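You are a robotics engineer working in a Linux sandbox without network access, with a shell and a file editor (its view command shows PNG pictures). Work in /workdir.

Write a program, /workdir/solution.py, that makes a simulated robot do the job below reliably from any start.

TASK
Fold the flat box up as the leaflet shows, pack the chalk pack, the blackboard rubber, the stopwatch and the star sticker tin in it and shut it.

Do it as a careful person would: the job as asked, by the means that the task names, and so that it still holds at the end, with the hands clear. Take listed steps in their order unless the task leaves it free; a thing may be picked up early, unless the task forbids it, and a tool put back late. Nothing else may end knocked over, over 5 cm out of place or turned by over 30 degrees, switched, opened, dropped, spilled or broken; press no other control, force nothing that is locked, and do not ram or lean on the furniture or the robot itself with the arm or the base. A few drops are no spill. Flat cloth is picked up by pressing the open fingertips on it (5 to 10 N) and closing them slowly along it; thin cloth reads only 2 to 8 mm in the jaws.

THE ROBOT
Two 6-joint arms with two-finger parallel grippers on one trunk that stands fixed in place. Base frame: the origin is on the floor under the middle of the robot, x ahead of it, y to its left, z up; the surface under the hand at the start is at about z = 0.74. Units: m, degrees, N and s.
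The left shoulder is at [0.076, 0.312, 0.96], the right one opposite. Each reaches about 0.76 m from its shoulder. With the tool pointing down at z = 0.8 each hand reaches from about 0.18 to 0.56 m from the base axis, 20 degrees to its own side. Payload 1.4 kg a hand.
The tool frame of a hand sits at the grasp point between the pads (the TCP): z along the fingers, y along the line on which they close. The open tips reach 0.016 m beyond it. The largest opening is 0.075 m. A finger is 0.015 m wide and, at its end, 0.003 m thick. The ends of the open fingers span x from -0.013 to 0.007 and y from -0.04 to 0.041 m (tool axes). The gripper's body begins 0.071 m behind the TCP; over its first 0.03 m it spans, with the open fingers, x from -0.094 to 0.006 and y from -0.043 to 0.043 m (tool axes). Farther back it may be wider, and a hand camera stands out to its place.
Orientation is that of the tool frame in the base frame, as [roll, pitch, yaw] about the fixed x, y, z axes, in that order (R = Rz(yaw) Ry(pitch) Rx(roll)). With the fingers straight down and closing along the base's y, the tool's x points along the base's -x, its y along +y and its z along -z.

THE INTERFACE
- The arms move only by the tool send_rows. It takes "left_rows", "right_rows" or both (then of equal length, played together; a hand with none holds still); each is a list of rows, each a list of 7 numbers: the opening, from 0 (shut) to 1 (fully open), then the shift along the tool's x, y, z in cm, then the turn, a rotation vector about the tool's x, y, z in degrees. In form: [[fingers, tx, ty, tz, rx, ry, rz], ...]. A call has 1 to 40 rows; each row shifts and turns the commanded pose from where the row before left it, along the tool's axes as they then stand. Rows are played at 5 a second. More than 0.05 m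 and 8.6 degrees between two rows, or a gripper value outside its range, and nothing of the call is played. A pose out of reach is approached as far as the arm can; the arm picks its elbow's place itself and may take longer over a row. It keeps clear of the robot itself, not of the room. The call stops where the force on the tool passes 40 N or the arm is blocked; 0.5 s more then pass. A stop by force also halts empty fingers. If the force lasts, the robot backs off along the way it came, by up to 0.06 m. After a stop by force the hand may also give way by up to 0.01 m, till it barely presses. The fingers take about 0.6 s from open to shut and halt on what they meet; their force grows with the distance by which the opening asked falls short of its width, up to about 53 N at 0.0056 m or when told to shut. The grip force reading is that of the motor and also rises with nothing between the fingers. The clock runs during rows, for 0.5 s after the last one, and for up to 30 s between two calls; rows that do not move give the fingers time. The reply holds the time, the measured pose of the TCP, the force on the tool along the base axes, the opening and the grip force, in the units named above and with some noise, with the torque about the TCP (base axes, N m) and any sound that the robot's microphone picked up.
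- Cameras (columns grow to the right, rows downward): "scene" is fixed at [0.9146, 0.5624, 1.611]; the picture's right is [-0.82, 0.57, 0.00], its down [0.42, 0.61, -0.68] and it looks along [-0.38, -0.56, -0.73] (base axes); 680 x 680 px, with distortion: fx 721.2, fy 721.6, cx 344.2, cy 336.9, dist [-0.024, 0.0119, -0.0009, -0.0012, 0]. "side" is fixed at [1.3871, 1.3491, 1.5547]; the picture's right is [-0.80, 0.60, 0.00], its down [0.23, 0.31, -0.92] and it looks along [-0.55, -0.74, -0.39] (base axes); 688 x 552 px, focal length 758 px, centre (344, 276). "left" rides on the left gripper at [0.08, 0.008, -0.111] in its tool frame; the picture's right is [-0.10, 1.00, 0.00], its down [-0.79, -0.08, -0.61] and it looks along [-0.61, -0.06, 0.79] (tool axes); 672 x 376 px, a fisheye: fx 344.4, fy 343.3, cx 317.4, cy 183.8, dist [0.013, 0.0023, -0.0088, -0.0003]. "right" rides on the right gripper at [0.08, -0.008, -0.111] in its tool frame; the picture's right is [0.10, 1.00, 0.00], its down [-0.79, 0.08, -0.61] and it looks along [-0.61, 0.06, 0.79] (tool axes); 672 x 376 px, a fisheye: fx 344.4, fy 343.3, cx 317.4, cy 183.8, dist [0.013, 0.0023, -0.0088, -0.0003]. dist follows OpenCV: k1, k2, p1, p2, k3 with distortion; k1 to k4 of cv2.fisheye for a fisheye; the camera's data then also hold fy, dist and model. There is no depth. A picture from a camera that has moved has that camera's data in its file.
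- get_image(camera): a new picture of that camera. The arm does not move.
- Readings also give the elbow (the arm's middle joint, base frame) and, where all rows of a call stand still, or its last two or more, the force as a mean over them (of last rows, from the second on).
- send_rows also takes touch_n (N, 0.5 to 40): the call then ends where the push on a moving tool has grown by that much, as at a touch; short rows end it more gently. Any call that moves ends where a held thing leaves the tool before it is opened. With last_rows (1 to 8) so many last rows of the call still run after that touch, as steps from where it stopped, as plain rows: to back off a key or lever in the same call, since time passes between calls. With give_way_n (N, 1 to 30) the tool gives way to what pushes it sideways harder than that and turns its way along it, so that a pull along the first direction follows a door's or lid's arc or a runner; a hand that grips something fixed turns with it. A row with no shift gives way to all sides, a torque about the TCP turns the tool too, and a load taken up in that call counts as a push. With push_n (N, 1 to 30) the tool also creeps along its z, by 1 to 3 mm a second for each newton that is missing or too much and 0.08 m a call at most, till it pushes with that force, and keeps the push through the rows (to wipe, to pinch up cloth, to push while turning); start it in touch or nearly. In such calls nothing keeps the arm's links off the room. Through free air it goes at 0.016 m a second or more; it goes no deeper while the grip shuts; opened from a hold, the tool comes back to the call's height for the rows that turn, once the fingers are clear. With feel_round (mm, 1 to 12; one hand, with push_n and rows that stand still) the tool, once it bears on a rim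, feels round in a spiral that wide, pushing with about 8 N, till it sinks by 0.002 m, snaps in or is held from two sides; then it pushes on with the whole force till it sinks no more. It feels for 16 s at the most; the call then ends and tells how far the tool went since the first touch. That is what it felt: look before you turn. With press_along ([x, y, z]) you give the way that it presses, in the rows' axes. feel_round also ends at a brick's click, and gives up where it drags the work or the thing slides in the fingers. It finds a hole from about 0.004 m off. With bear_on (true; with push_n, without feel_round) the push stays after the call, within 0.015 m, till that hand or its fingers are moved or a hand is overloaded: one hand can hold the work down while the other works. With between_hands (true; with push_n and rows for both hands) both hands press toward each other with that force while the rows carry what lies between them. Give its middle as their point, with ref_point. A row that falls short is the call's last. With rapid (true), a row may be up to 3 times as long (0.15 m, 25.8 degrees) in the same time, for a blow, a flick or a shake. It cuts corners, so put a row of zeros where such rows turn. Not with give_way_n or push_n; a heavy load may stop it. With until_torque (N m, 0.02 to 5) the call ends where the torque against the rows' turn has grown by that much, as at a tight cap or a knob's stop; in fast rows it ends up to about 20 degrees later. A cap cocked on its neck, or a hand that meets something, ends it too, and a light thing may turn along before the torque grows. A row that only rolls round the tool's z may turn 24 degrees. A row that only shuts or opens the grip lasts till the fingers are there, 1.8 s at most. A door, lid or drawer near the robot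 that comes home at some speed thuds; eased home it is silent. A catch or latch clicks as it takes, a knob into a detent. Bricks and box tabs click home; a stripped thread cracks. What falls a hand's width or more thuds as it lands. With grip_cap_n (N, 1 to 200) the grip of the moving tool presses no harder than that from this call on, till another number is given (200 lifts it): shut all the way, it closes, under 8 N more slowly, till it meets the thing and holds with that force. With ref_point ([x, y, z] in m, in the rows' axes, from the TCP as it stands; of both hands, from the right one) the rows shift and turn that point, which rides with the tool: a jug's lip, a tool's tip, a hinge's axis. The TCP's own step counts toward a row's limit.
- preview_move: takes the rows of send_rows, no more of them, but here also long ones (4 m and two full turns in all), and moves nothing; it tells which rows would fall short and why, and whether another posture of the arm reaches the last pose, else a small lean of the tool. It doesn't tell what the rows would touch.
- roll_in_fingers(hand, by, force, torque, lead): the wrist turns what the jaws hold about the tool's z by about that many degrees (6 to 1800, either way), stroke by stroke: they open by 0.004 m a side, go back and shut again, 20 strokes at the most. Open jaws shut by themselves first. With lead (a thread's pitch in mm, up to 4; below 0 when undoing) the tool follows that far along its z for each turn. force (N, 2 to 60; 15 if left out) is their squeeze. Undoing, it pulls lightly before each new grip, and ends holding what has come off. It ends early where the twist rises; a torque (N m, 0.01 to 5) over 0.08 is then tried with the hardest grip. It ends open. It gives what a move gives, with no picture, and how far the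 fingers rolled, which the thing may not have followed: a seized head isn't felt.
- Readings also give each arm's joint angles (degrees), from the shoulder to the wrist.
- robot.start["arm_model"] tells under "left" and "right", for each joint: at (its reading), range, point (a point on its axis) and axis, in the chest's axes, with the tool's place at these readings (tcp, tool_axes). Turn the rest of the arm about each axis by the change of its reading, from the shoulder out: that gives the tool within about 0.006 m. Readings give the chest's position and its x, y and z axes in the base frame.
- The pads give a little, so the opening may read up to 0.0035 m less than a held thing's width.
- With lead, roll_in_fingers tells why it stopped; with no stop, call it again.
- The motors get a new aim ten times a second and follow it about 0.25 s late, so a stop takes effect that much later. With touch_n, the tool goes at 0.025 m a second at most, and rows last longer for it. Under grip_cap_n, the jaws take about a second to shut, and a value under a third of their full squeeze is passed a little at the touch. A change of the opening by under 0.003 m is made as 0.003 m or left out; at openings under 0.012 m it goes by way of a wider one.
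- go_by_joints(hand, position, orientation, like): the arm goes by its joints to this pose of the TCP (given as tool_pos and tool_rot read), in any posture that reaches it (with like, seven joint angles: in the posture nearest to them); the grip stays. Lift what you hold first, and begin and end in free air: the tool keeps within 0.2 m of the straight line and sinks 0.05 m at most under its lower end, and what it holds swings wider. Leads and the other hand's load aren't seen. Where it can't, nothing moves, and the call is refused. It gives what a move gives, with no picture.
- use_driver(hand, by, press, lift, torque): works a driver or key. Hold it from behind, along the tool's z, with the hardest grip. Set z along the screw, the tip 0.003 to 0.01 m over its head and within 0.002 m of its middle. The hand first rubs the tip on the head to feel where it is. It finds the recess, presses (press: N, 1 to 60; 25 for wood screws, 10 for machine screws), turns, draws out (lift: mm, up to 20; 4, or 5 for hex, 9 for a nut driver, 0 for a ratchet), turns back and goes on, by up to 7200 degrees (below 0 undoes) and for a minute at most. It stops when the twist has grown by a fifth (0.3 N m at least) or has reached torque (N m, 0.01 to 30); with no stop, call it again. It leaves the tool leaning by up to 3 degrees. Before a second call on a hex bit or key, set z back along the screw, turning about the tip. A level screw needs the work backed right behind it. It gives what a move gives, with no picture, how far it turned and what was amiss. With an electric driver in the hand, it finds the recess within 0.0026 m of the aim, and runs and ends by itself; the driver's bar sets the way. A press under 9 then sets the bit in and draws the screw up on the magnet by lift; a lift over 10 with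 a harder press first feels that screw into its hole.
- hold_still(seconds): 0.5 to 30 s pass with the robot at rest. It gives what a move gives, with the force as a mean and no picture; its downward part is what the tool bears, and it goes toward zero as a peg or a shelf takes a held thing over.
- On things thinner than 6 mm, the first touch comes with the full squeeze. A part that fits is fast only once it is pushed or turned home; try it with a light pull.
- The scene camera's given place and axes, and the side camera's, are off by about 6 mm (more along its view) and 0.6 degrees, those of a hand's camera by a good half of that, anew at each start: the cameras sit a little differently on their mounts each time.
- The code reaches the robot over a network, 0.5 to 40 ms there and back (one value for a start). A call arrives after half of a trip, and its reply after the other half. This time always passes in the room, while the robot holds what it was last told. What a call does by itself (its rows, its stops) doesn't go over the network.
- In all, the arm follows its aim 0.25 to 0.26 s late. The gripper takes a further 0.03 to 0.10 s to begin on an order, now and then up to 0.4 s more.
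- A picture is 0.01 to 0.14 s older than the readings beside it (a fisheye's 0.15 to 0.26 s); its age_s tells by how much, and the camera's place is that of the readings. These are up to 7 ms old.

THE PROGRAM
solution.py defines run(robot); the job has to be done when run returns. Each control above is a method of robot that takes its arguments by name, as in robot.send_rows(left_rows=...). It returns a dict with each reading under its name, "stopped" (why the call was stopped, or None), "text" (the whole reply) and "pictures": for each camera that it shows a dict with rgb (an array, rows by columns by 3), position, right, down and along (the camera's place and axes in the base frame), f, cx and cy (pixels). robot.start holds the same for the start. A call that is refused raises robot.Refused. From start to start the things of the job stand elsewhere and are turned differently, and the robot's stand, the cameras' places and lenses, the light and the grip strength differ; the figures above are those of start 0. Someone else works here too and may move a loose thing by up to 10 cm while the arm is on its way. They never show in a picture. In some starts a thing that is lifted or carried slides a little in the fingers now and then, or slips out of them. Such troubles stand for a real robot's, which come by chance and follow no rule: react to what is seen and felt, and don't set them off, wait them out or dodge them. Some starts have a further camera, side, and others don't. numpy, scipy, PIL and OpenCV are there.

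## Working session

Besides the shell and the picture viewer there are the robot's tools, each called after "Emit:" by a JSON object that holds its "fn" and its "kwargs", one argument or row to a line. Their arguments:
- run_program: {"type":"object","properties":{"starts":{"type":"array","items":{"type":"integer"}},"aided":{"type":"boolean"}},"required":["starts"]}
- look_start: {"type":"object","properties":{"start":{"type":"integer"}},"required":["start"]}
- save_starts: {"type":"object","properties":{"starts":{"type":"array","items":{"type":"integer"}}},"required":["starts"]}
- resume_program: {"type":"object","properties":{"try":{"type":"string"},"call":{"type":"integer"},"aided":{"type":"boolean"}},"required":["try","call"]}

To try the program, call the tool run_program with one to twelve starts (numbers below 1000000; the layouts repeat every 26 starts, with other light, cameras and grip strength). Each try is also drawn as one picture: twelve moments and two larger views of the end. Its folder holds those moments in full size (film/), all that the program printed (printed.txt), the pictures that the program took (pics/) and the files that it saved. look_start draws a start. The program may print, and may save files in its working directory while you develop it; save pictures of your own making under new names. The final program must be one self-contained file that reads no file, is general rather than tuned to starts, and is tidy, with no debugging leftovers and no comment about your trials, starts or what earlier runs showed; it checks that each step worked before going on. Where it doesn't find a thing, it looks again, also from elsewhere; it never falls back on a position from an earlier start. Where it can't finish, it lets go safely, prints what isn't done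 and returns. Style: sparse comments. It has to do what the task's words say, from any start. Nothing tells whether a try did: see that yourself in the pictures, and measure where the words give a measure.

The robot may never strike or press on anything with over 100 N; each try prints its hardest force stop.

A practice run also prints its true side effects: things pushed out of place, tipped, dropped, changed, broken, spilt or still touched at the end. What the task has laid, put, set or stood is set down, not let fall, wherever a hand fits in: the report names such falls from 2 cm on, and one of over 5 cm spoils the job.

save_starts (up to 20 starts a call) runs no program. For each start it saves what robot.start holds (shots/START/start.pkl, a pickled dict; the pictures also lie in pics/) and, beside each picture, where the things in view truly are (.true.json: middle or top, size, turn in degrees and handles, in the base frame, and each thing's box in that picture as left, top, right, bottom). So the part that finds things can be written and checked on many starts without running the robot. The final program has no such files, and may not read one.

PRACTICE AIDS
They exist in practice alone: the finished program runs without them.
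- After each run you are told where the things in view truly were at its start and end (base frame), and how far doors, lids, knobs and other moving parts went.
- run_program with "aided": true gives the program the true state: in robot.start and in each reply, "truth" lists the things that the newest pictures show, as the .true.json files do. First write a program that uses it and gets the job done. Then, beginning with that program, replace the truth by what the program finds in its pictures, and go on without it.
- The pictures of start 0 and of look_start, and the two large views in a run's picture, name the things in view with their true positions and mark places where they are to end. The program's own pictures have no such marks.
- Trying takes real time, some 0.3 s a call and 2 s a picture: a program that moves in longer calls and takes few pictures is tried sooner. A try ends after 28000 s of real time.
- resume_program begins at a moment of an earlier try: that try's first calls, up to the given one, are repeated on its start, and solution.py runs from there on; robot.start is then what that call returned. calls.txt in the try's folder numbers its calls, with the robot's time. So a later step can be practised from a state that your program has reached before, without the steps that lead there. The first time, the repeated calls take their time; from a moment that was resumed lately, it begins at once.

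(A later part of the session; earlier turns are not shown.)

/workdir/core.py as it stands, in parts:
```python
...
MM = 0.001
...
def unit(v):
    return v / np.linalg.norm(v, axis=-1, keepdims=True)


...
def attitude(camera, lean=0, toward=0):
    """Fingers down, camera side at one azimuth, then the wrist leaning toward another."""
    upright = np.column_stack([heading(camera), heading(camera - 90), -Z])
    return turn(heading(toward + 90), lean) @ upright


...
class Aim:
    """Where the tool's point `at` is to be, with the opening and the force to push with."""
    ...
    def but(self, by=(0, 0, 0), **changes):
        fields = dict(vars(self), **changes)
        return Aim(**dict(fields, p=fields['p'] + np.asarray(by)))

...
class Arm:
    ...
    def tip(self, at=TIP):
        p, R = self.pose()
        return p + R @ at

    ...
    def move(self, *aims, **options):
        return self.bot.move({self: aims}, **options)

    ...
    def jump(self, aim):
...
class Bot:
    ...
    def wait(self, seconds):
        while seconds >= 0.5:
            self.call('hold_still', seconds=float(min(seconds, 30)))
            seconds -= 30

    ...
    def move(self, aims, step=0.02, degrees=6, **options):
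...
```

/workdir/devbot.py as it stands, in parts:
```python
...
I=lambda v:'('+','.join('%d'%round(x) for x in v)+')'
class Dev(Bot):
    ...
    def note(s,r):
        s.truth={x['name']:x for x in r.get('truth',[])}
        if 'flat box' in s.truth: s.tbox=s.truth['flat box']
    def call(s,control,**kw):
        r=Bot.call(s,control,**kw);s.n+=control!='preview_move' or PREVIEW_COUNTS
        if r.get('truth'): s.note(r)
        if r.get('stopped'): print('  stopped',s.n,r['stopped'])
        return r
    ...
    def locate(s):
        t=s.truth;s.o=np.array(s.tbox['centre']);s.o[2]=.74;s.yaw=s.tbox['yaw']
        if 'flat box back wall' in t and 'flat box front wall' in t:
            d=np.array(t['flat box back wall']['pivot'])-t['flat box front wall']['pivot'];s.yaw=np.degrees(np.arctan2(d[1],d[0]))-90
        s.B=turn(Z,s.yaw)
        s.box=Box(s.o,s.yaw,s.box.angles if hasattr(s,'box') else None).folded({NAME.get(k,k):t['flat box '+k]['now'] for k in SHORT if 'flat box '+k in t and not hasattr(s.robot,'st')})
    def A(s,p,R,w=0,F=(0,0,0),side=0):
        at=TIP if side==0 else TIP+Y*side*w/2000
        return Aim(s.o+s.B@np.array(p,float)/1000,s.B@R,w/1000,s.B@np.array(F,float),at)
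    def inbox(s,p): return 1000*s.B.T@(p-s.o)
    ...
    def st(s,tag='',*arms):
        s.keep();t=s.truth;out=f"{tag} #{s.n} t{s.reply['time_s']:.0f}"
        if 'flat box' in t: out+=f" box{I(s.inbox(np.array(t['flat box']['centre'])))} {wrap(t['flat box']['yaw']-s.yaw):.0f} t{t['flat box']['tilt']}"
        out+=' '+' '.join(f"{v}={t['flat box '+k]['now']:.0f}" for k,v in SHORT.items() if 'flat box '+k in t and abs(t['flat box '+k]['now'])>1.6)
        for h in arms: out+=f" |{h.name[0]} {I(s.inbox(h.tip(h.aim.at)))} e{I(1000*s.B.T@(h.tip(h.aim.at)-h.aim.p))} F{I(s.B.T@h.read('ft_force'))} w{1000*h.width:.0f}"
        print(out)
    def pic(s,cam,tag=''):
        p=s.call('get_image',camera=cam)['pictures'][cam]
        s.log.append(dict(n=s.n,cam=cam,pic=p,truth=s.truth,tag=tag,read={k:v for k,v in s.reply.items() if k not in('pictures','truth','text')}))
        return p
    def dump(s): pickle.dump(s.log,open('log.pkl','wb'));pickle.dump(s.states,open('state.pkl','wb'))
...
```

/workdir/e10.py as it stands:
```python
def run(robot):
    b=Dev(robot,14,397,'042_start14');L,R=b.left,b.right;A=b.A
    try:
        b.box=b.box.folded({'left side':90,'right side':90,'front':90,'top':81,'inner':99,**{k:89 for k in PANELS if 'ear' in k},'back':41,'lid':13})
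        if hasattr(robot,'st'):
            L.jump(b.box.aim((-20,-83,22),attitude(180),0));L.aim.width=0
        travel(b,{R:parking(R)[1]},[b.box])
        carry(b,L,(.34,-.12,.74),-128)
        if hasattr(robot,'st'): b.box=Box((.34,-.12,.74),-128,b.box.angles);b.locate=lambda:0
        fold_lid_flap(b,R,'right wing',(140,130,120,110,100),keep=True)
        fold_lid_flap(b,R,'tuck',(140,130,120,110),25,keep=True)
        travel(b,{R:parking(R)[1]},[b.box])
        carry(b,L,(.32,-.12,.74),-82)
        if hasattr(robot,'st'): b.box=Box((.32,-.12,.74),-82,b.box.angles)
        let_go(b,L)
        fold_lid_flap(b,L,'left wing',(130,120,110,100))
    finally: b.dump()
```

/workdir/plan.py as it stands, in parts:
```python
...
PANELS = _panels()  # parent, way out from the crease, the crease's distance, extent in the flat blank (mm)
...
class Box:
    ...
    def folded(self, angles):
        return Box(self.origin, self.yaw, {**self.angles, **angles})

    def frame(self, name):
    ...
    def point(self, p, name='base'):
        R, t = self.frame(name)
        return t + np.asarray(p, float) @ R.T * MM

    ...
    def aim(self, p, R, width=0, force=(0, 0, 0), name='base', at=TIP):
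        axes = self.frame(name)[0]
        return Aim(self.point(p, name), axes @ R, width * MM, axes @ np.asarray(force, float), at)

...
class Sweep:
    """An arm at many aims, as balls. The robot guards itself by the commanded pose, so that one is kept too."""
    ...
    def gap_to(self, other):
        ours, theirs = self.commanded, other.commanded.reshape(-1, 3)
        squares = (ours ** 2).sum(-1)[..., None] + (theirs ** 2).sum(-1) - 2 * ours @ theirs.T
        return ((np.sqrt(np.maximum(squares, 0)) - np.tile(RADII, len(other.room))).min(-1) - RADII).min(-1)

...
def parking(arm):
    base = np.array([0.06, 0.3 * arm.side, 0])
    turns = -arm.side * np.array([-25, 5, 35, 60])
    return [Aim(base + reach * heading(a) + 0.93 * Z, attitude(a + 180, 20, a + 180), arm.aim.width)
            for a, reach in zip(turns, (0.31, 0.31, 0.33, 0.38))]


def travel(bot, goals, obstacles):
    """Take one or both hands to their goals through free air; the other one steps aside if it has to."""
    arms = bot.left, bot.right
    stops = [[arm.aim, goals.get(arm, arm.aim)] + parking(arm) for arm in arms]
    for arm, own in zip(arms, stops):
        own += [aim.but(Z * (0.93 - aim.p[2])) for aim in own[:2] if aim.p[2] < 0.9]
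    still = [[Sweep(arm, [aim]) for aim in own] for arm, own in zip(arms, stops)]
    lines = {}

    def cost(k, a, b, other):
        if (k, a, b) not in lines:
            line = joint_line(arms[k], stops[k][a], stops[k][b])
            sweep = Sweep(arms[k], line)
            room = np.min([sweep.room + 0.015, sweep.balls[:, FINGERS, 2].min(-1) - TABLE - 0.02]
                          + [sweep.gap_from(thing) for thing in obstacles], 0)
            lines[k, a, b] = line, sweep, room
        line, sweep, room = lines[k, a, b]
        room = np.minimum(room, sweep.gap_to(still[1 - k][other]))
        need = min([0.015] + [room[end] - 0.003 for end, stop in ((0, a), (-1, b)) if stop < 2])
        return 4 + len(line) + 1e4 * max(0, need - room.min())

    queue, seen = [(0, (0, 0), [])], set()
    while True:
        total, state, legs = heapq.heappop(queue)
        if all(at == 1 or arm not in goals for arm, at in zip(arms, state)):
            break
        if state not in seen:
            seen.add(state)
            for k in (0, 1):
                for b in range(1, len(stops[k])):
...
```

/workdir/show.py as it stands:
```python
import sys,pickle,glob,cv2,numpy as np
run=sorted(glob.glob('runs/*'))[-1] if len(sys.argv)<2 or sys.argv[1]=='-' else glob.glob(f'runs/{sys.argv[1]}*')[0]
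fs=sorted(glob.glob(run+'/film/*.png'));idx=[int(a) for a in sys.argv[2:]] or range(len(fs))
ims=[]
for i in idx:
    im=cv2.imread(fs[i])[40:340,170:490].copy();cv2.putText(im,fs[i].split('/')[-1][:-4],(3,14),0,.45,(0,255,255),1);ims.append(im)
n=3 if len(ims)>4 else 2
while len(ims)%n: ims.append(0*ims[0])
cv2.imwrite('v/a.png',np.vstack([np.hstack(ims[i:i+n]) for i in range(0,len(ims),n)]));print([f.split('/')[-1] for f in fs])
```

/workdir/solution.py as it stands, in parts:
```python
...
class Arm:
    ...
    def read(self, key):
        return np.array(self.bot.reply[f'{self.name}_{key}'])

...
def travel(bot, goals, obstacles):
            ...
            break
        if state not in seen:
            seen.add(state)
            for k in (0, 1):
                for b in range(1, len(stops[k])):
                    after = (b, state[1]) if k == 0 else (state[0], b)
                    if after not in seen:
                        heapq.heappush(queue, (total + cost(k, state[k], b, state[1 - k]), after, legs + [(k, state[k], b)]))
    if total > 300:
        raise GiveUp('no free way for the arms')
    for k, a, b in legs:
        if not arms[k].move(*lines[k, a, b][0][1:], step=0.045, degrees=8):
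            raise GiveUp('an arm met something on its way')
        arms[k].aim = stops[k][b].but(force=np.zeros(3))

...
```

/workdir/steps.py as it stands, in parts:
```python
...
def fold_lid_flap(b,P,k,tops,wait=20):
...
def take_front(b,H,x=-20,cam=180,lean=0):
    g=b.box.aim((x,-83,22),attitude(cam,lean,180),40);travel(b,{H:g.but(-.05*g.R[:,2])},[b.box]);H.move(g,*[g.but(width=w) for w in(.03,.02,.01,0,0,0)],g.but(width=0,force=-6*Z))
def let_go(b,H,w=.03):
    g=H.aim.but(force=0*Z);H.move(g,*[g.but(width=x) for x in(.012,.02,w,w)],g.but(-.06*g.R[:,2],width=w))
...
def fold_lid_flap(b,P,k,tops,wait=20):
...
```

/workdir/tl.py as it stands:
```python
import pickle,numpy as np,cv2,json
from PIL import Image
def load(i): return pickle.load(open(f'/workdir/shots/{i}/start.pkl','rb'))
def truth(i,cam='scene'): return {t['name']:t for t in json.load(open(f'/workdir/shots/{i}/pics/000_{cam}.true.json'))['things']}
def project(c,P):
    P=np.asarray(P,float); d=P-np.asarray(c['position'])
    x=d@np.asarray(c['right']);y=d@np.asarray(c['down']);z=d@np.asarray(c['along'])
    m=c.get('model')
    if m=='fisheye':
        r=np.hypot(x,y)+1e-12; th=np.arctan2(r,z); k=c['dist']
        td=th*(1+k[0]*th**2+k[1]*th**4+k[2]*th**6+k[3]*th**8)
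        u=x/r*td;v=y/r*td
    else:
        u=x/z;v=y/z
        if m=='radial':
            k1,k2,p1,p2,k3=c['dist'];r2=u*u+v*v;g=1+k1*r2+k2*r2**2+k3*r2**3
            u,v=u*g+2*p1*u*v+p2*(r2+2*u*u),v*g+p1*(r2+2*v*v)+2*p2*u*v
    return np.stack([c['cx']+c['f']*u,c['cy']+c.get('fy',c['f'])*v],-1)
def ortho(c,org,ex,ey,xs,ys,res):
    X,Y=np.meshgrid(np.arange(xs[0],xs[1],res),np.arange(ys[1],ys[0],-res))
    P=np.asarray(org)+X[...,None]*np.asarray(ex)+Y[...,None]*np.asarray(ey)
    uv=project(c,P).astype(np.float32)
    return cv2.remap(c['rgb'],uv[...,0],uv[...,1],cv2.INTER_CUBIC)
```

Emit:
{"fn": "resume_program", "kwargs": {
  "try": "042_start14",
  "call": 397,
  "aided": true
}}

```text
start 14: the program ran to its end; ended at 1075 s after 61 calls; force stops 0; side effects: desk box front is still touched; desk box inner is still touched; desk box right side is still touched; picture: runs/043_start14/film.png
truly, at the start (base frame, m): flat box middle [0.364, -0.112, 0.741], turned -132.0 degrees; chalk pack middle [0.488, 0.113, 0.754], turned 51.0 degrees; flat box inside top [0.366, -0.113, 0.743], turned -132.0 degrees; blackboard rubber middle [0.558, 0.051, 0.754], turned 44.0 degrees; stopwatch middle [0.563, 0.197, 0.753], turned 58.0 degrees; star sticker tin middle [0.633, 0.132, 0.753], turned 33.0 degrees; flat box front wall middle [0.282, -0.038, 0.741], turned to -0.0 degrees (shut 90.0, open 0.0); flat box right side middle [0.28, -0.206, 0.741], turned to 0.0 degrees (shut 90.0, open 0.0); flat box wall top middle [0.261, -0.019, 0.741], turned to -0.0 degrees (shut 90.0, open 0.0); flat box left front ear middle [0.365, 0.057, 0.741], turned to -0.0 degrees (shut 90.0, open 0.0); flat box right front ear middle [0.196, -0.131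, 0.741], turned to -0.0 degrees (shut 90.0, open 0.0); flat box inner wall middle [0.241, -0.001, 0.741], turned to -0.0 degrees (shut 90.0, open 0.0); flat box back wall middle [0.447, -0.187, 0.741], turned to -0.0 degrees (shut 90.0, open 0.0); flat box left side middle [0.449, -0.018, 0.741], turned to 0.0 degrees (shut 90.0, open 0.0); flat box right back ear middle [0.362, -0.28, 0.741], turned to 0.0 degrees (shut 90.0, open 0.0); desk things tray middle [0.558, 0.119, 0.746], turned 48.0 degrees
truly, at the end (base frame, m): flat box middle [0.331, -0.086, 0.742], turned -86.0 degrees; chalk pack middle [0.488, 0.113, 0.754], turned 51.0 degrees; flat box inside top [0.333, -0.086, 0.743], turned -86.0 degrees; blackboard rubber middle [0.558, 0.051, 0.754], turned 44.0 degrees; stopwatch middle [0.563, 0.197, 0.753], turned 58.0 degrees; star sticker tin middle [0.633, 0.132, 0.753], turned 33.0 degrees; flat box right side middle [0.338, -0.187, 0.766], turned to 91.5 degrees (shut 90.0, open 0.0); flat box wall top middle [0.248, -0.092, 0.791], turned to 83.9 degrees (shut 90.0, open 0.0); flat box left lid wing middle [0.511, 0.042, 0.827], turned to 1.1 degrees (shut 90.0, open 0.0); flat box inner wall middle [0.251, -0.092, 0.767], turned to 96.6 degrees (shut 90.0, open 0.0); flat box front wall middle [0.244, -0.092, 0.766], turned to 89.7 degrees (shut 90.0, open 0.0); flat box lid middle [0.517, -0.074, 0.825], turned to 12.1 degrees (shut 90.0, open 0.0); flat box left back ear middle [0.409, -0.007, 0.766], turned to 90.0 degrees (shut 90.0, open 0.0); flat box lid flap middle [0.567, -0.07, 0.9], turned to 70.9 degrees (shut 90.0, open 0.0); flat box right back ear middle [0.419, -0.154, 0.765], turned to 90.0 degrees (shut 90.0, open 0.0); flat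 box left front ear middle [0.243, -0.02, 0.766], turned to 89.6 degrees (shut 90.0, open 0.0)
truly, parts that move: flat box front wall turns from 90 (shut) to 0 (open) degrees: -0 at the start, -0 to 90.4 on the way, 89.7 at the end; flat box right side turns from 90 (shut) to 0 (open) degrees: 0 at the start, 0 to 91.6 on the way, 91.5 at the end; flat box wall top turns from 90 (shut) to 0 (open) degrees: -0 at the start, -0 to 83.9 on the way, 83.9 at the end; flat box left front ear turns from 90 (shut) to 0 (open) degrees: -0 at the start, -0 to 89.9 on the way, 89.6 at the end; flat box right front ear turns from 90 (shut) to 0 (open) degrees: -0 at the start, -0 to -0 on the way, -0 at the end; flat box inner wall turns from 90 (shut) to 0 (open) degrees: -0 at the start, -0 to 98.4 on the way, 96.6 at the end; flat box back wall turns from 90 (shut) to 0 (open) degrees: -0 at the start, -0 to 90.6 on the way, 32.2 at the end; flat box left side turns from 90 (shut) to 0 (open) degrees: 0 at the start, 0 to 90.2 on the way, 90.2 at the end
carried #402 t921 box(0,0,1) 0 t0 Ls=90 Rs=90 LF=90 LB=90 F=90 T=83 I=98 lid=13 |l (-21,-82,19) e(-2,-6,-3) F(5,4,10) w9
right wing 130 ((117, 250), (55, 1), 0, 6)
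grip #410 t930 box(0,0,1) 0 t0 Ls=90 Rs=90 LF=90 RB=90 F=90 T=83 I=98 lid=13 |r (126,194,122) e(3,-1,-4) F(0,2,0) w2
top #412 t937 box(1,0,1) -1 t0 Ls=90 Rs=90 LF=90 RB=90 F=90 T=83 I=98 lid=17 Rw=128 |r (88,181,133) e(-3,-2,-2) F(7,-5,0) w2 |l (-21,-82,19) e(-3,-5,-3) F(2,1,10) w9
off #416 t962 box(1,0,1) -1 t0 Ls=90 Rs=90 LF=90 LB=90 F=90 T=83 I=98 lid=13 Rw=76
tuck 120 ((20, 318), (30, 1), -20, 4)
grip #426 t975 box(1,1,2) -1 t0 Ls=90 Rs=90 LF=90 LB=90 F=90 T=83 I=98 lid=13 Rw=76 |r (31,235,175) e(4,-2,-6) F(1,0,0) w2
top #428 t982 box(1,1,1) -1 t0 Ls=90 Rs=90 LF=90 F=90 T=83 I=98 lid=12 tuck=119 Rw=74 |r (31,252,112) e(4,-2,-11) F(0,1,3) w2 |l (-21,-82,19) e(-3,-5,-3) F(1,-1,10) w9
off #432 t1012 box(-1,1,1) 0 t0 Ls=90 Rs=90 LF=90 LB=90 F=90 T=83 I=98 lid=12 tuck=71 Rw=74
carried #438 t1022 box(11,-12,1) 44 t0 Ls=90 Rs=90 LF=90 LB=90 RB=90 F=90 T=83 I=98 B=34 Rw=74 |l (58,-86,20) e(-2,-3,-2) F(-6,-6,9) w9
left wing 110 ((-117, 250), (90, -1), 0, 25)
(70,-83,24) 16
grip #452 t1043 box(-18,-21,2) 41 t0 Rs=92 LB=90 F=90 T=84 I=97 B=32 lid=12 tuck=71 |l (-203,42,125) e(0,0,-1) F(1,-3,2) w0
top #454 t1050 box(-18,-21,2) 41 t0 Rs=92 LB=90 RB=90 F=90 T=84 I=97 B=32 lid=12 tuck=71 |l (-174,51,136) e(0,0,-1) F(-1,-2,0) w0 |r (111,-24,48) e(-12,-5,24) F(2,3,14) w8
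off #458 t1075 box(-19,-22,2) 41 t0 Rs=92 LF=90 LB=90 RB=90 F=90 T=84 I=97 lid=12 tuck=71
```

```bash
cd /workdir; sed -i "s/hasattr(robot,'st')/mock(robot)/g; s/hasattr(s.robot,'st')/mock(s.robot)/g" devbot.py e10.py; echo "def mock(r): return type(r).__name__=='Mock'" >> devbot.py; python show.py - 3 5 6 7 9 11
```

```text
['00_884s.png', '01_912s.png', '02_912s.png', '03_962s.png', '04_962s.png', '05_962s.png', '06_1012s.png', '07_1012s.png', '08_1071s.png', '09_1075s.png', '10_1075s.png', '11_1075s.png']
```

View /workdir/v/a.png

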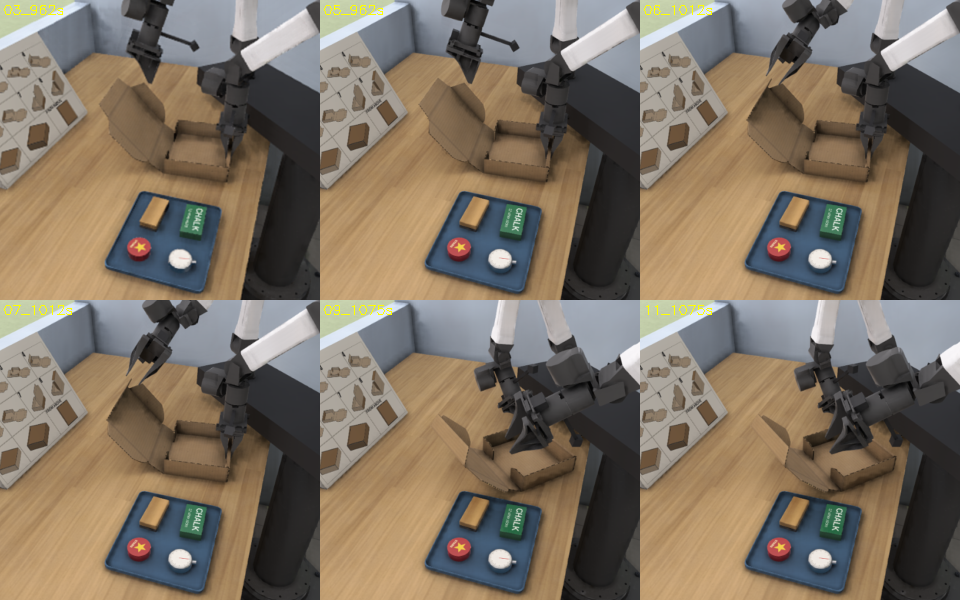

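```bash
cd /workdir; cat >> steps.py <<'E'
def lid_pusher(b,cam,x=20,leans=(20,0,-5)):
    box=b.box;B=box.angles['back'];l0=box.angles['lid']
    def state(t): return box.folded({'back':min(90,t-l0),'lid':max(l0,t-90)})
    def at(t,gap=0,F=0):
        f=state(t);lean=np.interp(t,[46,90,120],leans);R=box.R@attitude(cam,lean,-90);A=f.frame('lid')[0]
        d=R[:,2] if t<90+lean else -A[:,1]
        n=-A[:,2] if t>=90+lean else unit(np.cross(d,-box.R@X))
        if n@A[:,2]>0: n=-n
        return Aim(f.point((x,299,0),'lid')+np.interp(t,[110,170],[.022,.055])*d+n*(np.interp(t,[90,140],[5.5,1])+gap)*MM,R,0,-F*n)
    return at,B+l0
def close_lid(b,P,H):
    best=[]
    for cam in range(0,360,90):
        at,t0=lid_pusher(b,cam);S=Sweep(P,[at(t0,15).but(.04*Z)]+[at(t) for t in np.linspace(t0,180,8)])
        best.append((min(S.room.min(),Sweep(P,[at(118)]).gap_to(Sweep(H,[H.aim]))[0]-.01),cam,at))
    m,cam,at=max(best,key=lambda x:x[0]);print(cam,round(m*1000))
    travel(b,{P:at(t0,15).but(.04*Z)},[b.box]);P.move(at(t0,15),*[at(t,0,1.5) for t in np.linspace(t0,118,10)]);b.wait(5);b.st('118',P)
    g=H.aim.but(force=0*Z);H.move(g,*[g.but(width=x) for x in(.012,.02,.02)],g.but(.04*Z,width=.02),g.but(.08*Z+b.box.R@[-.1,-.02,0],width=0));b.st('free',P)
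    return at
E
cat > e10.py <<'E'
def run(robot):
    b=Dev(robot,14,438,'043_start14');L,R=b.left,b.right;A=b.A
    try:
        b.box=b.box.folded({'left side':90,'right side':90,'front':90,'top':81,'inner':99,**{k:89 for k in PANELS if 'ear' in k},'back':34,'lid':12,'right wing':74,'tuck':71})
        if mock(robot):
            L.jump(b.box.aim((-20,-83,22),attitude(180),0));L.aim.width=0;R.jump(parking(R)[1])
        let_go(b,L)
        fold_lid_flap(b,L,'left wing',(130,120,115,110,100),25)
        let_go(b,R);travel(b,{R:parking(R)[1]},[b.box])
        take_front(b,L,-60,180,15);b.st('held',L)
        at=close_lid(b,R,L)
        for t in(130,140,150,158,165):
            R.move(at(t-5,0,2),at(t,0,2));b.st(str(t),R)
            if t in(140,165): b.pic('scene')
    finally: b.dump()
E
cat core.py plan.py devbot.py steps.py e10.py > solution.py; python mock.py 14 .32 -.12 -84
```

```text
left wing 115 ((-117, 250), (90, -1), 20, 21)
(70,-83,24) 11
grip; top; off; held; 180 25
118; free; 130; 140; 150; 158; 165; MOCK END 90.00000000000004
```

Emit:
{"fn": "resume_program", "kwargs": {
  "try": "043_start14",
  "call": 438,
  "aided": true
}}

```text
start 14: the program crashed; ended at 1094 s after 29 calls; force stops 0; side effects: desk box front is still touched; desk box inner is still touched; picture: runs/044_start14/film.png
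truly, at the start (base frame, m): flat box middle [0.364, -0.112, 0.741], turned -132.0 degrees; chalk pack middle [0.488, 0.113, 0.754], turned 51.0 degrees; flat box inside top [0.366, -0.113, 0.743], turned -132.0 degrees; blackboard rubber middle [0.558, 0.051, 0.754], turned 44.0 degrees; stopwatch middle [0.563, 0.197, 0.753], turned 58.0 degrees; star sticker tin middle [0.633, 0.132, 0.753], turned 33.0 degrees; flat box front wall middle [0.282, -0.038, 0.741], turned to -0.0 degrees (shut 90.0, open 0.0); flat box right side middle [0.28, -0.206, 0.741], turned to 0.0 degrees (shut 90.0, open 0.0); flat box wall top middle [0.261, -0.019, 0.741], turned to -0.0 degrees (shut 90.0, open 0.0); flat box left front ear middle [0.365, 0.057, 0.741], turned to -0.0 degrees (shut 90.0, open 0.0); flat box right front ear middle [0.196, -0.131, 0.741], turned to -0.0 degrees (shut 90.0, open 0.0); flat box inner wall middle [0.241, -0.001, 0.741], turned to -0.0 degrees (shut 90.0, open 0.0); flat box back wall middle [0.447, -0.187, 0.741], turned to -0.0 degrees (shut 90.0, open 0.0); flat box left side middle [0.449, -0.018, 0.741], turned to 0.0 degrees (shut 90.0, open 0.0); flat box right back ear middle [0.362, -0.28, 0.741], turned to 0.0 degrees (shut 90.0, open 0.0); desk things tray middle [0.558, 0.119, 0.746], turned 48.0 degrees
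truly, at the end (base frame, m): flat box middle [0.371, -0.103, 0.741], turned -73.0 degrees; chalk pack middle [0.488, 0.113, 0.754], turned 51.0 degrees; flat box inside top [0.372, -0.102, 0.743], turned -73.0 degrees; blackboard rubber middle [0.558, 0.051, 0.754], turned 44.0 degrees; stopwatch middle [0.563, 0.197, 0.753], turned 58.0 degrees; star sticker tin middle [0.633, 0.132, 0.753], turned 33.0 degrees; flat box left front ear middle [0.269, -0.059, 0.766], turned to 89.6 degrees (shut 90.0, open 0.0); flat box inner wall middle [0.294, -0.127, 0.767], turned to 97.8 degrees (shut 90.0, open 0.0); flat box front wall middle [0.288, -0.129, 0.766], turned to 89.7 degrees (shut 90.0, open 0.0); flat box wall top middle [0.291, -0.128, 0.791], turned to 82.8 degrees (shut 90.0, open 0.0); flat box left side middle [0.34, -0.006, 0.766], turned to 90.2 degrees (shut 90.0, open 0.0); flat box left back ear middle [0.428, -0.007, 0.766], turned to 90.0 degrees (shut 90.0, open 0.0); flat box right side middle [0.401, -0.2, 0.766], turned to 89.8 degrees (shut 90.0, open 0.0); flat box back wall middle [0.474, -0.07, 0.752], turned to 25.6 degrees (shut 90.0, open 0.0); flat box right back ear middle [0.472, -0.148, 0.766], turned to 90.0 degrees (shut 90.0, open 0.0); flat box right lid wing middle [0.581, -0.144, 0.828], turned to 74.3 degrees (shut 90.0, open 0.0)
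truly, parts that move: flat box front wall turns from 90 (shut) to 0 (open) degrees: -0 at the start, -0 to 90.4 on the way, 89.7 at the end; flat box right side turns from 90 (shut) to 0 (open) degrees: 0 at the start, 0 to 89.8 on the way, 89.8 at the end; flat box wall top turns from 90 (shut) to 0 (open) degrees: -0 at the start, -0 to 82.8 on the way, 82.8 at the end; flat box left front ear turns from 90 (shut) to 0 (open) degrees: -0 at the start, -0 to 89.9 on the way, 89.6 at the end; flat box right front ear turns from 90 (shut) to 0 (open) degrees: -0 at the start, -0 to -0 on the way, -0 at the end; flat box inner wall turns from 90 (shut) to 0 (open) degrees: -0 at the start, -0 to 98 on the way, 97.8 at the end; flat box back wall turns from 90 (shut) to 0 (open) degrees: -0 at the start, -0 to 40.9 on the way, 25.6 at the end; flat box left side turns from 90 (shut) to 0 (open) degrees: 0 at the start, 0 to 90.2 on the way, 90.2 at the end
left wing 115 ((-117, 250), (90, -1), 20, 21)
(70,-83,24) 15
grip #452 t1043 box(-6,50,1) 9 t0 LF=90 LB=90 F=90 T=82 I=97 B=26 lid=11 tuck=65 |l (-117,207,110) e(0,0,-1) F(-2,-1,2) w0
top #454 t1050 box(-6,50,1) 9 t0 Rs=90 LF=90 LB=90 F=90 T=82 I=97 B=26 lid=11 tuck=65 |l (-89,150,148) e(1,0,-2) F(-12,0,0) w0 |r (78,-92,12) e(8,-9,-12) F(0,-1,2) w0
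off #458 t1080 box(0,0,1) -0 t0 Rs=90 LF=90 LB=90 F=90 T=82 I=97 B=26 lid=11 tuck=65
held #466 t1093 box(0,1,1) -0 t0 Ls=90 Rs=90 LF=90 LB=90 RB=90 F=90 T=83 I=98 B=26 Rw=74 |l (-60,-84,21) e(0,-1,-1) F(-5,-1,6) w9
90 -114
Traceback (most recent call last):
  File "solution.py", line 823, in run
    at=close_lid(b,R,L)
  File "solution.py", line 810, in close_lid
    travel(b,{P:at(t0,15).but(.04*Z)},[b.box]);P.move(at(t0,15),*[at(t,0,1.5) for t in np.linspace(t0,118,10)]);b.wait(5);b.st('118',P)
    ~~~~~~^^^^^^^^^^^^^^^^^^^^^^^^^^^^^^^^^^^^
  File "solution.py", line 433, in travel
    if not arms[k].move(*lines[k, a, b][0][1:], step=0.045, degrees=8):
           ~~~~~~~~~~~~^^^^^^^^^^^^^^^^^^^^^^^^^^^^^^^^^^^^^^^^^^^^^^^
  File "solution.py", line 193, in move
    return self.bot.move({self: aims}, **options)
           ~~~~~~~~~~~~~^^^^^^^^^^^^^^^^^^^^^^^^^
  File "solution.py", line 251, in move
    self.check(part)
    ~~~~~~~~~~^^^^^^
  File "solution.py", line 465, in check
    if 'short' in t: raise Exception(('SHORT',s.n,t[t.index('('):][:110],t[:40]))
                     ^^^^^^^^^^^^^^^^^^^^^^^^^^^^^^^^^^^^^^^^^^^^^^^^^^^^^^^^^^^^
Exception: ('SHORT', 467, '(row 17: joint 6 at its end (1 is at the shoulder); short by 0.006 m and 3.0 degrees; no clear posture reaches', 'right hand would fall short: row 17, 18,')
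```

```bash
cd /workdir; python show.py - 2 3 4 5 6 8; sed -n '438,453p' runs/044_start14/calls.txt | tr '\n' ';'
```

```text
['00_912s.png', '01_912s.png', '02_962s.png', '03_962s.png', '04_1016s.png', '05_1016s.png', '06_1075s.png', '07_1075s.png', '08_1080s.png', '09_1080s.png', '10_1094s.png', '11_1094s.png']
438 1021.5 s send_rows;439 1021.6 s preview_move;440 1024.5 s send_rows;441 1025.3 s preview_move;442 1029.5 s send_rows;443 1029.5 s preview_move;444 1034.4 s send_rows;445 1034.5 s preview_move;446 1035.6 s send_rows;447 1035.6 s preview_move;448 1039.3 s send_rows;449 1039.4 s preview_move;450 1040.5 s send_rows;451 1040.5 s preview_move;452 1042.8 s send_rows;453 1042.9 s preview_move;
```

View /workdir/v/a.png

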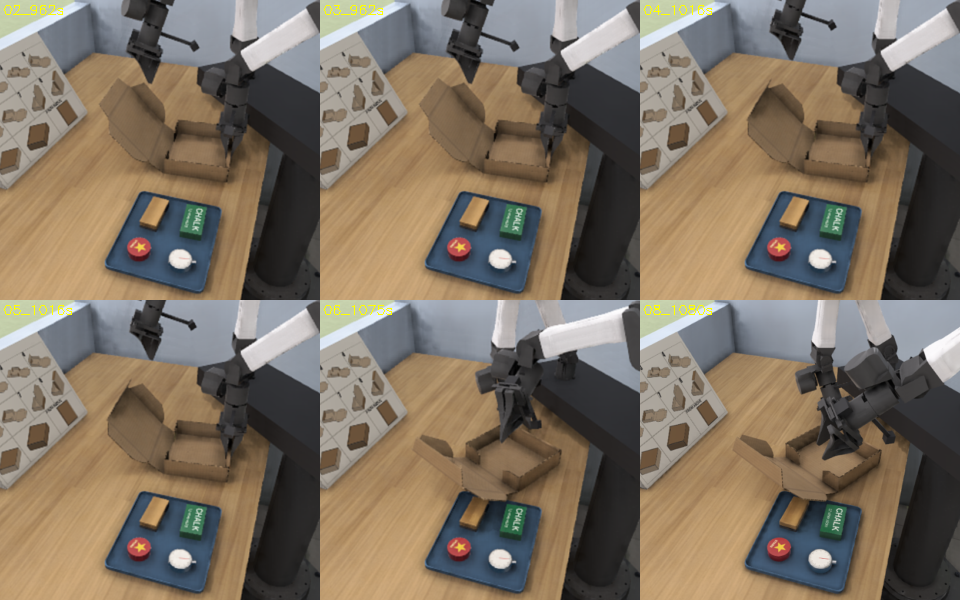

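```bash
cd /workdir; python - <<'E'
s=open('solution.py').read()
s=s.replace("    if total > 300:","    print('travel',round(total),[(k,a,b,round(1000*lines[k,a,b][2].min()),int(lines[k,a,b][2].argmin()),len(lines[k,a,b][2]),round(1000*lines[k,a,b][2][-1])) for k,a,b in legs])\n    if total > 300:")
open('solution.py','w').write(s)
E
python mock.py 14 .32 -.12 -84; python - <<'E'
import pickle,numpy as np
np.set_printoptions(precision=3,suppress=True)
s=pickle.load(open('/workdir/runs/043_start14/state.pkl','rb'));print(s.keys())
for a in s[438]: print(a[0][0],a[1]['p'])
E
```

```text
left wing 115 ((-117, 250), (90, -1), 20, 21)
(70,-83,24) 11
travel 54 [(0, 0, 3, 33, 0, 14, 90), (0, 3, 1, 23, 15, 18, 28), (1, 0, 1, 14, 9, 10, 14)]
grip; top; off; travel 14 [(1, 0, 1, 22, 0, 10, 91)]
travel 12 [(0, 0, 1, 19, 1, 8, 25)]
held; 180 25
travel 102 [(1, 0, 2, 91, 0, 8, 91), (1, 2, 1, 8, 12, 16, 22)]
118; free; 130; 140; 150; 158; 165; MOCK END 90.00000000000004
dict_keys([402, 410, 412, 416, 426, 428, 432, 438, 452, 454, 458])
[ 0.223 -0.107  0.753] [ 0.235 -0.112  0.762]
[ 0.367 -0.271  0.944] [ 0.369 -0.273  0.93 ]
```

```bash
cd /workdir; python - <<'E'
s=open('devbot.py').read()
s=s.replace("        if r.get('truth'): s.note(r)\n","""        old=np.array(s.tbox['centre'])
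        if r.get('truth'): s.note(r)
        if np.linalg.norm(old-s.tbox['centre'])>.005: print('  box moved',s.n,I(s.inbox(np.array(s.tbox['centre']))),*[I(s.inbox(a.tip())) for a in(s.left,s.right)])
""")
open('devbot.py','w').write(s)
s=open('e10.py').read()
s=s.replace("25)\n","25)\n        assert b.box.angles['left wing']>50\n")
open('e10.py','w').write(s)
E
cat core.py plan.py devbot.py steps.py e10.py > solution.py
```

```text
(no output)
```

Emit:
{"fn": "resume_program", "kwargs": {
  "try": "043_start14",
  "call": 438,
  "aided": true
}}

```text
start 14: the program crashed; ended at 1080 s after 20 calls; force stops 0; side effects: none; picture: runs/045_start14/film.png
truly, at the start (base frame, m): flat box middle [0.364, -0.112, 0.741], turned -132.0 degrees; chalk pack middle [0.488, 0.113, 0.754], turned 51.0 degrees; flat box inside top [0.366, -0.113, 0.743], turned -132.0 degrees; blackboard rubber middle [0.558, 0.051, 0.754], turned 44.0 degrees; stopwatch middle [0.563, 0.197, 0.753], turned 58.0 degrees; star sticker tin middle [0.633, 0.132, 0.753], turned 33.0 degrees; flat box front wall middle [0.282, -0.038, 0.741], turned to -0.0 degrees (shut 90.0, open 0.0); flat box right side middle [0.28, -0.206, 0.741], turned to 0.0 degrees (shut 90.0, open 0.0); flat box wall top middle [0.261, -0.019, 0.741], turned to -0.0 degrees (shut 90.0, open 0.0); flat box left front ear middle [0.365, 0.057, 0.741], turned to -0.0 degrees (shut 90.0, open 0.0); flat box right front ear middle [0.196, -0.131, 0.741], turned to -0.0 degrees (shut 90.0, open 0.0); flat box inner wall middle [0.241, -0.001, 0.741], turned to -0.0 degrees (shut 90.0, open 0.0); flat box back wall middle [0.447, -0.187, 0.741], turned to -0.0 degrees (shut 90.0, open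 0.0); flat box left side middle [0.449, -0.018, 0.741], turned to 0.0 degrees (shut 90.0, open 0.0); flat box right back ear middle [0.362, -0.28, 0.741], turned to 0.0 degrees (shut 90.0, open 0.0); desk things tray middle [0.558, 0.119, 0.746], turned 48.0 degrees
truly, at the end (base frame, m): flat box middle [0.367, -0.105, 0.741], turned -73.0 degrees; chalk pack middle [0.488, 0.113, 0.754], turned 51.0 degrees; flat box inside top [0.369, -0.105, 0.743], turned -73.0 degrees; blackboard rubber middle [0.558, 0.051, 0.754], turned 44.0 degrees; stopwatch middle [0.563, 0.197, 0.753], turned 58.0 degrees; star sticker tin middle [0.633, 0.132, 0.753], turned 33.0 degrees; flat box front wall middle [0.284, -0.13, 0.766], turned to 89.5 degrees (shut 90.0, open 0.0); flat box inner wall middle [0.291, -0.128, 0.767], turned to 96.7 degrees (shut 90.0, open 0.0); flat box wall top middle [0.287, -0.13, 0.791], turned to 82.4 degrees (shut 90.0, open 0.0); flat box left lid wing middle [0.524, 0.064, 0.813], turned to 0.4 degrees (shut 90.0, open 0.0); flat box lid middle [0.555, -0.048, 0.811], turned to 10.9 degrees (shut 90.0, open 0.0); flat box left back ear middle [0.425, -0.01, 0.766], turned to 90.0 degrees (shut 90.0, open 0.0); flat box left front ear middle [0.266, -0.06, 0.766], turned to 89.6 degrees (shut 90.0, open 0.0); flat box right side middle [0.397, -0.202, 0.766], turned to 89.8 degrees (shut 90.0, open 0.0); flat box lid flap middle [0.614, -0.03, 0.879], turned to 64.5 degrees (shut 90.0, open 0.0); flat box back wall middle [0.471, -0.074, 0.752], turned to 25.6 degrees (shut 90.0, open 0.0)
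truly, parts that move: flat box front wall turns from 90 (shut) to 0 (open) degrees: -0 at the start, -0 to 90 on the way, 89.5 at the end; flat box right side turns from 90 (shut) to 0 (open) degrees: 0 at the start, 0 to 89.8 on the way, 89.8 at the end; flat box wall top turns from 90 (shut) to 0 (open) degrees: -0 at the start, -0 to 82.6 on the way, 82.4 at the end; flat box left front ear turns from 90 (shut) to 0 (open) degrees: -0 at the start, -0 to 89.6 on the way, 89.6 at the end; flat box right front ear turns from 90 (shut) to 0 (open) degrees: -0 at the start, -0 to 89.6 on the way, 89.6 at the end; flat box inner wall turns from 90 (shut) to 0 (open) degrees: -0 at the start, -0 to 98 on the way, 96.7 at the end; flat box back wall turns from 90 (shut) to 0 (open) degrees: -0 at the start, -0 to 33.8 on the way, 25.6 at the end; flat box left side turns from 90 (shut) to 0 (open) degrees: 0 at the start, 0 to 90.2 on the way, 90.2 at the end
left wing 115 ((-117, 250), (90, -1), 20, 21)
(70,-83,24) 13
  box moved 444 (-4,47,1) (-150,208,187) (102,-86,61)
  box moved 452 (-5,47,1) (-117,207,111) (79,-91,12)
grip #452 t1042 box(-5,47,1) 10 t0 Rs=90 RF=90 LB=90 F=90 T=82 I=97 lid=11 tuck=64 |l (-117,207,111) e(0,0,0) F(-2,-3,1) w0
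top #454 t1049 box(-5,47,1) 10 t0 Rs=90 LF=90 RF=90 LB=90 F=90 T=82 I=97 B=26 lid=11 |l (-90,150,148) e(0,0,-1) F(-10,-1,0) w0 |r (79,-91,12) e(9,-8,-12) F(1,0,2) w0
off #458 t1080 box(0,0,1) 0 t0 Rs=90 LF=90 RF=90 LB=90 F=90 T=82 I=97 lid=11 tuck=64
Traceback (most recent call last):
  File "solution.py", line 823, in run
    assert b.box.angles['left wing']>50
           ^^^^^^^^^^^^^^^^^^^^^^^^^^^^
AssertionError
```

```bash
cd /workdir; python - <<'E'
s=open('plan.py').read()
old=s[s.index("        room = np.minimum(room, sweep.gap_to(still"):s.index("    queue, seen")]
new='''        gap = sweep.gap_to(still[1 - k][other])
        begins = a == 0 and (other == 0 or other == 1 and arms[1 - k] not in goals)
        ends = b == 1 and (other == 1 or other == 0 and arms[1 - k] not in goals)
        return 4 + len(line) + 1e4 * max(shortfall(room, a < 2, b < 2), shortfall(gap, begins, ends))

'''
s=s.replace(old,new)
s=s.replace("def travel(",'''def shortfall(room, tight_start, tight_end):
    """How far a path comes too near to things, allowing for ends that are meant to be near them."""
    need, ramp = np.full(len(room), 0.015), 0.003 * np.arange(len(room)) - 0.004
    if tight_start:
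        need = np.minimum(need, room[0] + ramp)
    if tight_end:
        need = np.minimum(need, room[-1] + ramp[::-1])
    return max(0, (need - room).max())


def travel(''')
s=s.replace("total > 300","total > 220")
open('plan.py','w').write(s)
E
cat core.py plan.py devbot.py steps.py e10.py > solution.py; sed -i '/assert b.box.angles/d' solution.py; python mock.py 14 .324 -.121 -84;cat core.py plan.py devbot.py steps.py e10.py > solution.py
```

```text
left wing 115 ((-117, 250), (90, -1), 20, 21)
(70,-83,24) 13
grip; top; off; held; 180 26
118; free; 130; 140; 150; 158; 165; MOCK END 90.00000000000004
```

Emit:
{"fn": "resume_program", "kwargs": {
  "try": "043_start14",
  "call": 438,
  "aided": true
}}

```text
start 14: the program ran to its end; ended at 1119 s after 49 calls; force stops 0; side effects: none; picture: runs/046_start14/film.png
truly, at the start (base frame, m): flat box middle [0.364, -0.112, 0.741], turned -132.0 degrees; chalk pack middle [0.488, 0.113, 0.754], turned 51.0 degrees; flat box inside top [0.366, -0.113, 0.743], turned -132.0 degrees; blackboard rubber middle [0.558, 0.051, 0.754], turned 44.0 degrees; stopwatch middle [0.563, 0.197, 0.753], turned 58.0 degrees; star sticker tin middle [0.633, 0.132, 0.753], turned 33.0 degrees; flat box front wall middle [0.282, -0.038, 0.741], turned to -0.0 degrees (shut 90.0, open 0.0); flat box right side middle [0.28, -0.206, 0.741], turned to 0.0 degrees (shut 90.0, open 0.0); flat box wall top middle [0.261, -0.019, 0.741], turned to -0.0 degrees (shut 90.0, open 0.0); flat box left front ear middle [0.365, 0.057, 0.741], turned to -0.0 degrees (shut 90.0, open 0.0); flat box right front ear middle [0.196, -0.131, 0.741], turned to -0.0 degrees (shut 90.0, open 0.0); flat box inner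 wall middle [0.241, -0.001, 0.741], turned to -0.0 degrees (shut 90.0, open 0.0); flat box back wall middle [0.447, -0.187, 0.741], turned to -0.0 degrees (shut 90.0, open 0.0); flat box left side middle [0.449, -0.018, 0.741], turned to 0.0 degrees (shut 90.0, open 0.0); flat box right back ear middle [0.362, -0.28, 0.741], turned to 0.0 degrees (shut 90.0, open 0.0); desk things tray middle [0.558, 0.119, 0.746], turned 48.0 degrees
truly, at the end (base frame, m): flat box middle [0.358, -0.104, 0.741], turned -81.0 degrees; chalk pack middle [0.488, 0.113, 0.754], turned 51.0 degrees; flat box inside top [0.359, -0.104, 0.743], turned -81.0 degrees; blackboard rubber middle [0.558, 0.051, 0.754], turned 44.0 degrees; stopwatch middle [0.563, 0.197, 0.753], turned 58.0 degrees; star sticker tin middle [0.633, 0.132, 0.753], turned 33.0 degrees; flat box wall top middle [0.275, -0.118, 0.79], turned to 94.2 degrees (shut 90.0, open 0.0); flat box inner wall middle [0.279, -0.117, 0.766], turned to 85.0 degrees (shut 90.0, open 0.0); flat box front wall middle [0.272, -0.118, 0.766], turned to 89.5 degrees (shut 90.0, open 0.0); flat box left front ear middle [0.264, -0.047, 0.765], turned to 89.6 degrees (shut 90.0, open 0.0); flat box left side middle [0.341, -0.005, 0.766], turned to 91.5 degrees (shut 90.0, open 0.0); flat box right side middle [0.374, -0.204, 0.766], turned to 91.5 degrees (shut 90.0, open 0.0); flat box left back ear middle [0.428, -0.018, 0.765], turned to 89.7 degrees (shut 90.0, open 0.0); flat box right back ear middle [0.452, -0.163, 0.765], turned to 89.8 degrees (shut 90.0, open 0.0); flat box back wall middle [0.463, -0.087, 0.756], turned to 36.7 degrees (shut 90.0, open 0.0); flat box lid middle [0.498, -0.081, 0.851], turned to 41.6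 degrees (shut 90.0, open 0.0)
truly, parts that move: flat box front wall turns from 90 (shut) to 0 (open) degrees: -0 at the start, -0 to 90.5 on the way, 89.5 at the end; flat box right side turns from 90 (shut) to 0 (open) degrees: 0 at the start, 0 to 91.6 on the way, 91.5 at the end; flat box wall top turns from 90 (shut) to 0 (open) degrees: -0 at the start, -0 to 94.2 on the way, 94.2 at the end; flat box left front ear turns from 90 (shut) to 0 (open) degrees: -0 at the start, -0 to 90 on the way, 89.6 at the end; flat box right front ear turns from 90 (shut) to 0 (open) degrees: -0 at the start, -0 to 90 on the way, 89.6 at the end; flat box inner wall turns from 90 (shut) to 0 (open) degrees: -0 at the start, -0 to 98 on the way, 85 at the end; flat box back wall turns from 90 (shut) to 0 (open) degrees: -0 at the start, -0 to 63 on the way, 36.7 at the end; flat box left side turns from 90 (shut) to 0 (open) degrees: 0 at the start, 0 to 91.6 on the way, 91.5 at the end
left wing 115 ((-117, 250), (90, -1), 20, 21)
(70,-83,24) 13
  box moved 448 (-30,15,2) (-153,206,111) (61,-74,48)
grip #452 t1043 box(-30,15,2) -1 t0 Rs=92 RF=90 LB=90 F=90 T=84 I=96 tuck=71 |l (-118,208,109) e(-1,2,-2) F(-1,-2,1) w2
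  box moved 454 (-36,11,13) (-113,158,154) (61,-76,47)
top #454 t1050 box(-36,11,13) 0 t6 Rs=92 RF=90 LB=90 F=90 T=86 I=95 B=63 tuck=71 Lw=114 |l (-113,158,154) e(-24,8,5) F(-16,2,-1) w2 |r (61,-76,47) e(-9,7,23) F(7,-1,20) w8
  box moved 457 (-34,14,7) (-119,173,146) (58,-77,48)
off #458 t1080 box(0,0,7) -0 t3 Rs=92 RF=90 LB=90 F=90 T=86 I=95 B=35 lid=8 tuck=71 Lw=68
  box moved 460 (24,0,1) (-93,154,146) (145,-92,72)
  box moved 466 (32,7,2) (-59,-81,49) (197,24,188)
held #466 t1094 box(32,7,2) 4 t0 Ls=92 Rs=92 LF=90 RF=90 LB=90 RB=90 F=90 T=92 I=88 B=30 |l (-59,-81,49) e(1,2,27) F(-8,-3,26) w0
180 10
118 #473 t1110 box(32,7,2) 4 t0 Ls=92 LF=90 LB=90 F=90 T=94 I=85 lid=72 tuck=78 Lw=68 Rw=72 |r (30,14,170) e(10,-12,-4) F(0,3,3) w0
free #475 t1114 box(31,8,1) 6 t0 Ls=92 LF=90 F=90 T=94 I=85 B=55 lid=72 tuck=76 Lw=68 Rw=72 |r (29,14,170) e(9,-12,-4) F(1,3,3) w0
  box moved 477 (27,12,1) (-159,-101,101) (27,-8,147)
130 #477 t1115 box(27,12,1) 6 t0 Ls=92 LF=90 RF=90 F=90 T=94 I=85 lid=81 tuck=76 Lw=65 Rw=65 |r (27,-8,147) e(7,-13,-6) F(-1,4,2) w0
  box moved 479 (26,21,1) (-160,-101,101) (26,-20,128)
140 #479 t1116 box(26,21,1) 5 t0 Ls=92 LF=90 RF=90 F=90 T=94 I=85 lid=83 tuck=78 Lw=62 Rw=62 |r (26,-20,128) e(6,-13,-5) F(-2,4,1) w0
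150 #482 t1117 box(25,25,1) 5 t0 Ls=92 Rs=92 LF=90 RF=90 LB=90 RB=90 F=90 T=94 I=85 B=37 |r (26,-25,107) e(6,-9,-5) F(-2,2,2) w0
158 #484 t1118 box(25,25,1) 5 t0 Ls=92 Rs=92 LF=90 RF=90 LB=90 RB=90 F=90 T=94 I=85 B=37 |r (27,-28,89) e(7,-9,-7) F(-1,2,0) w0
165 #486 t1119 box(25,25,1) 5 t0 Ls=92 Rs=92 LF=90 RF=90 LB=90 RB=90 F=90 T=94 I=85 B=37 |r (25,-27,75) e(5,-7,-7) F(-1,2,1) w0
```

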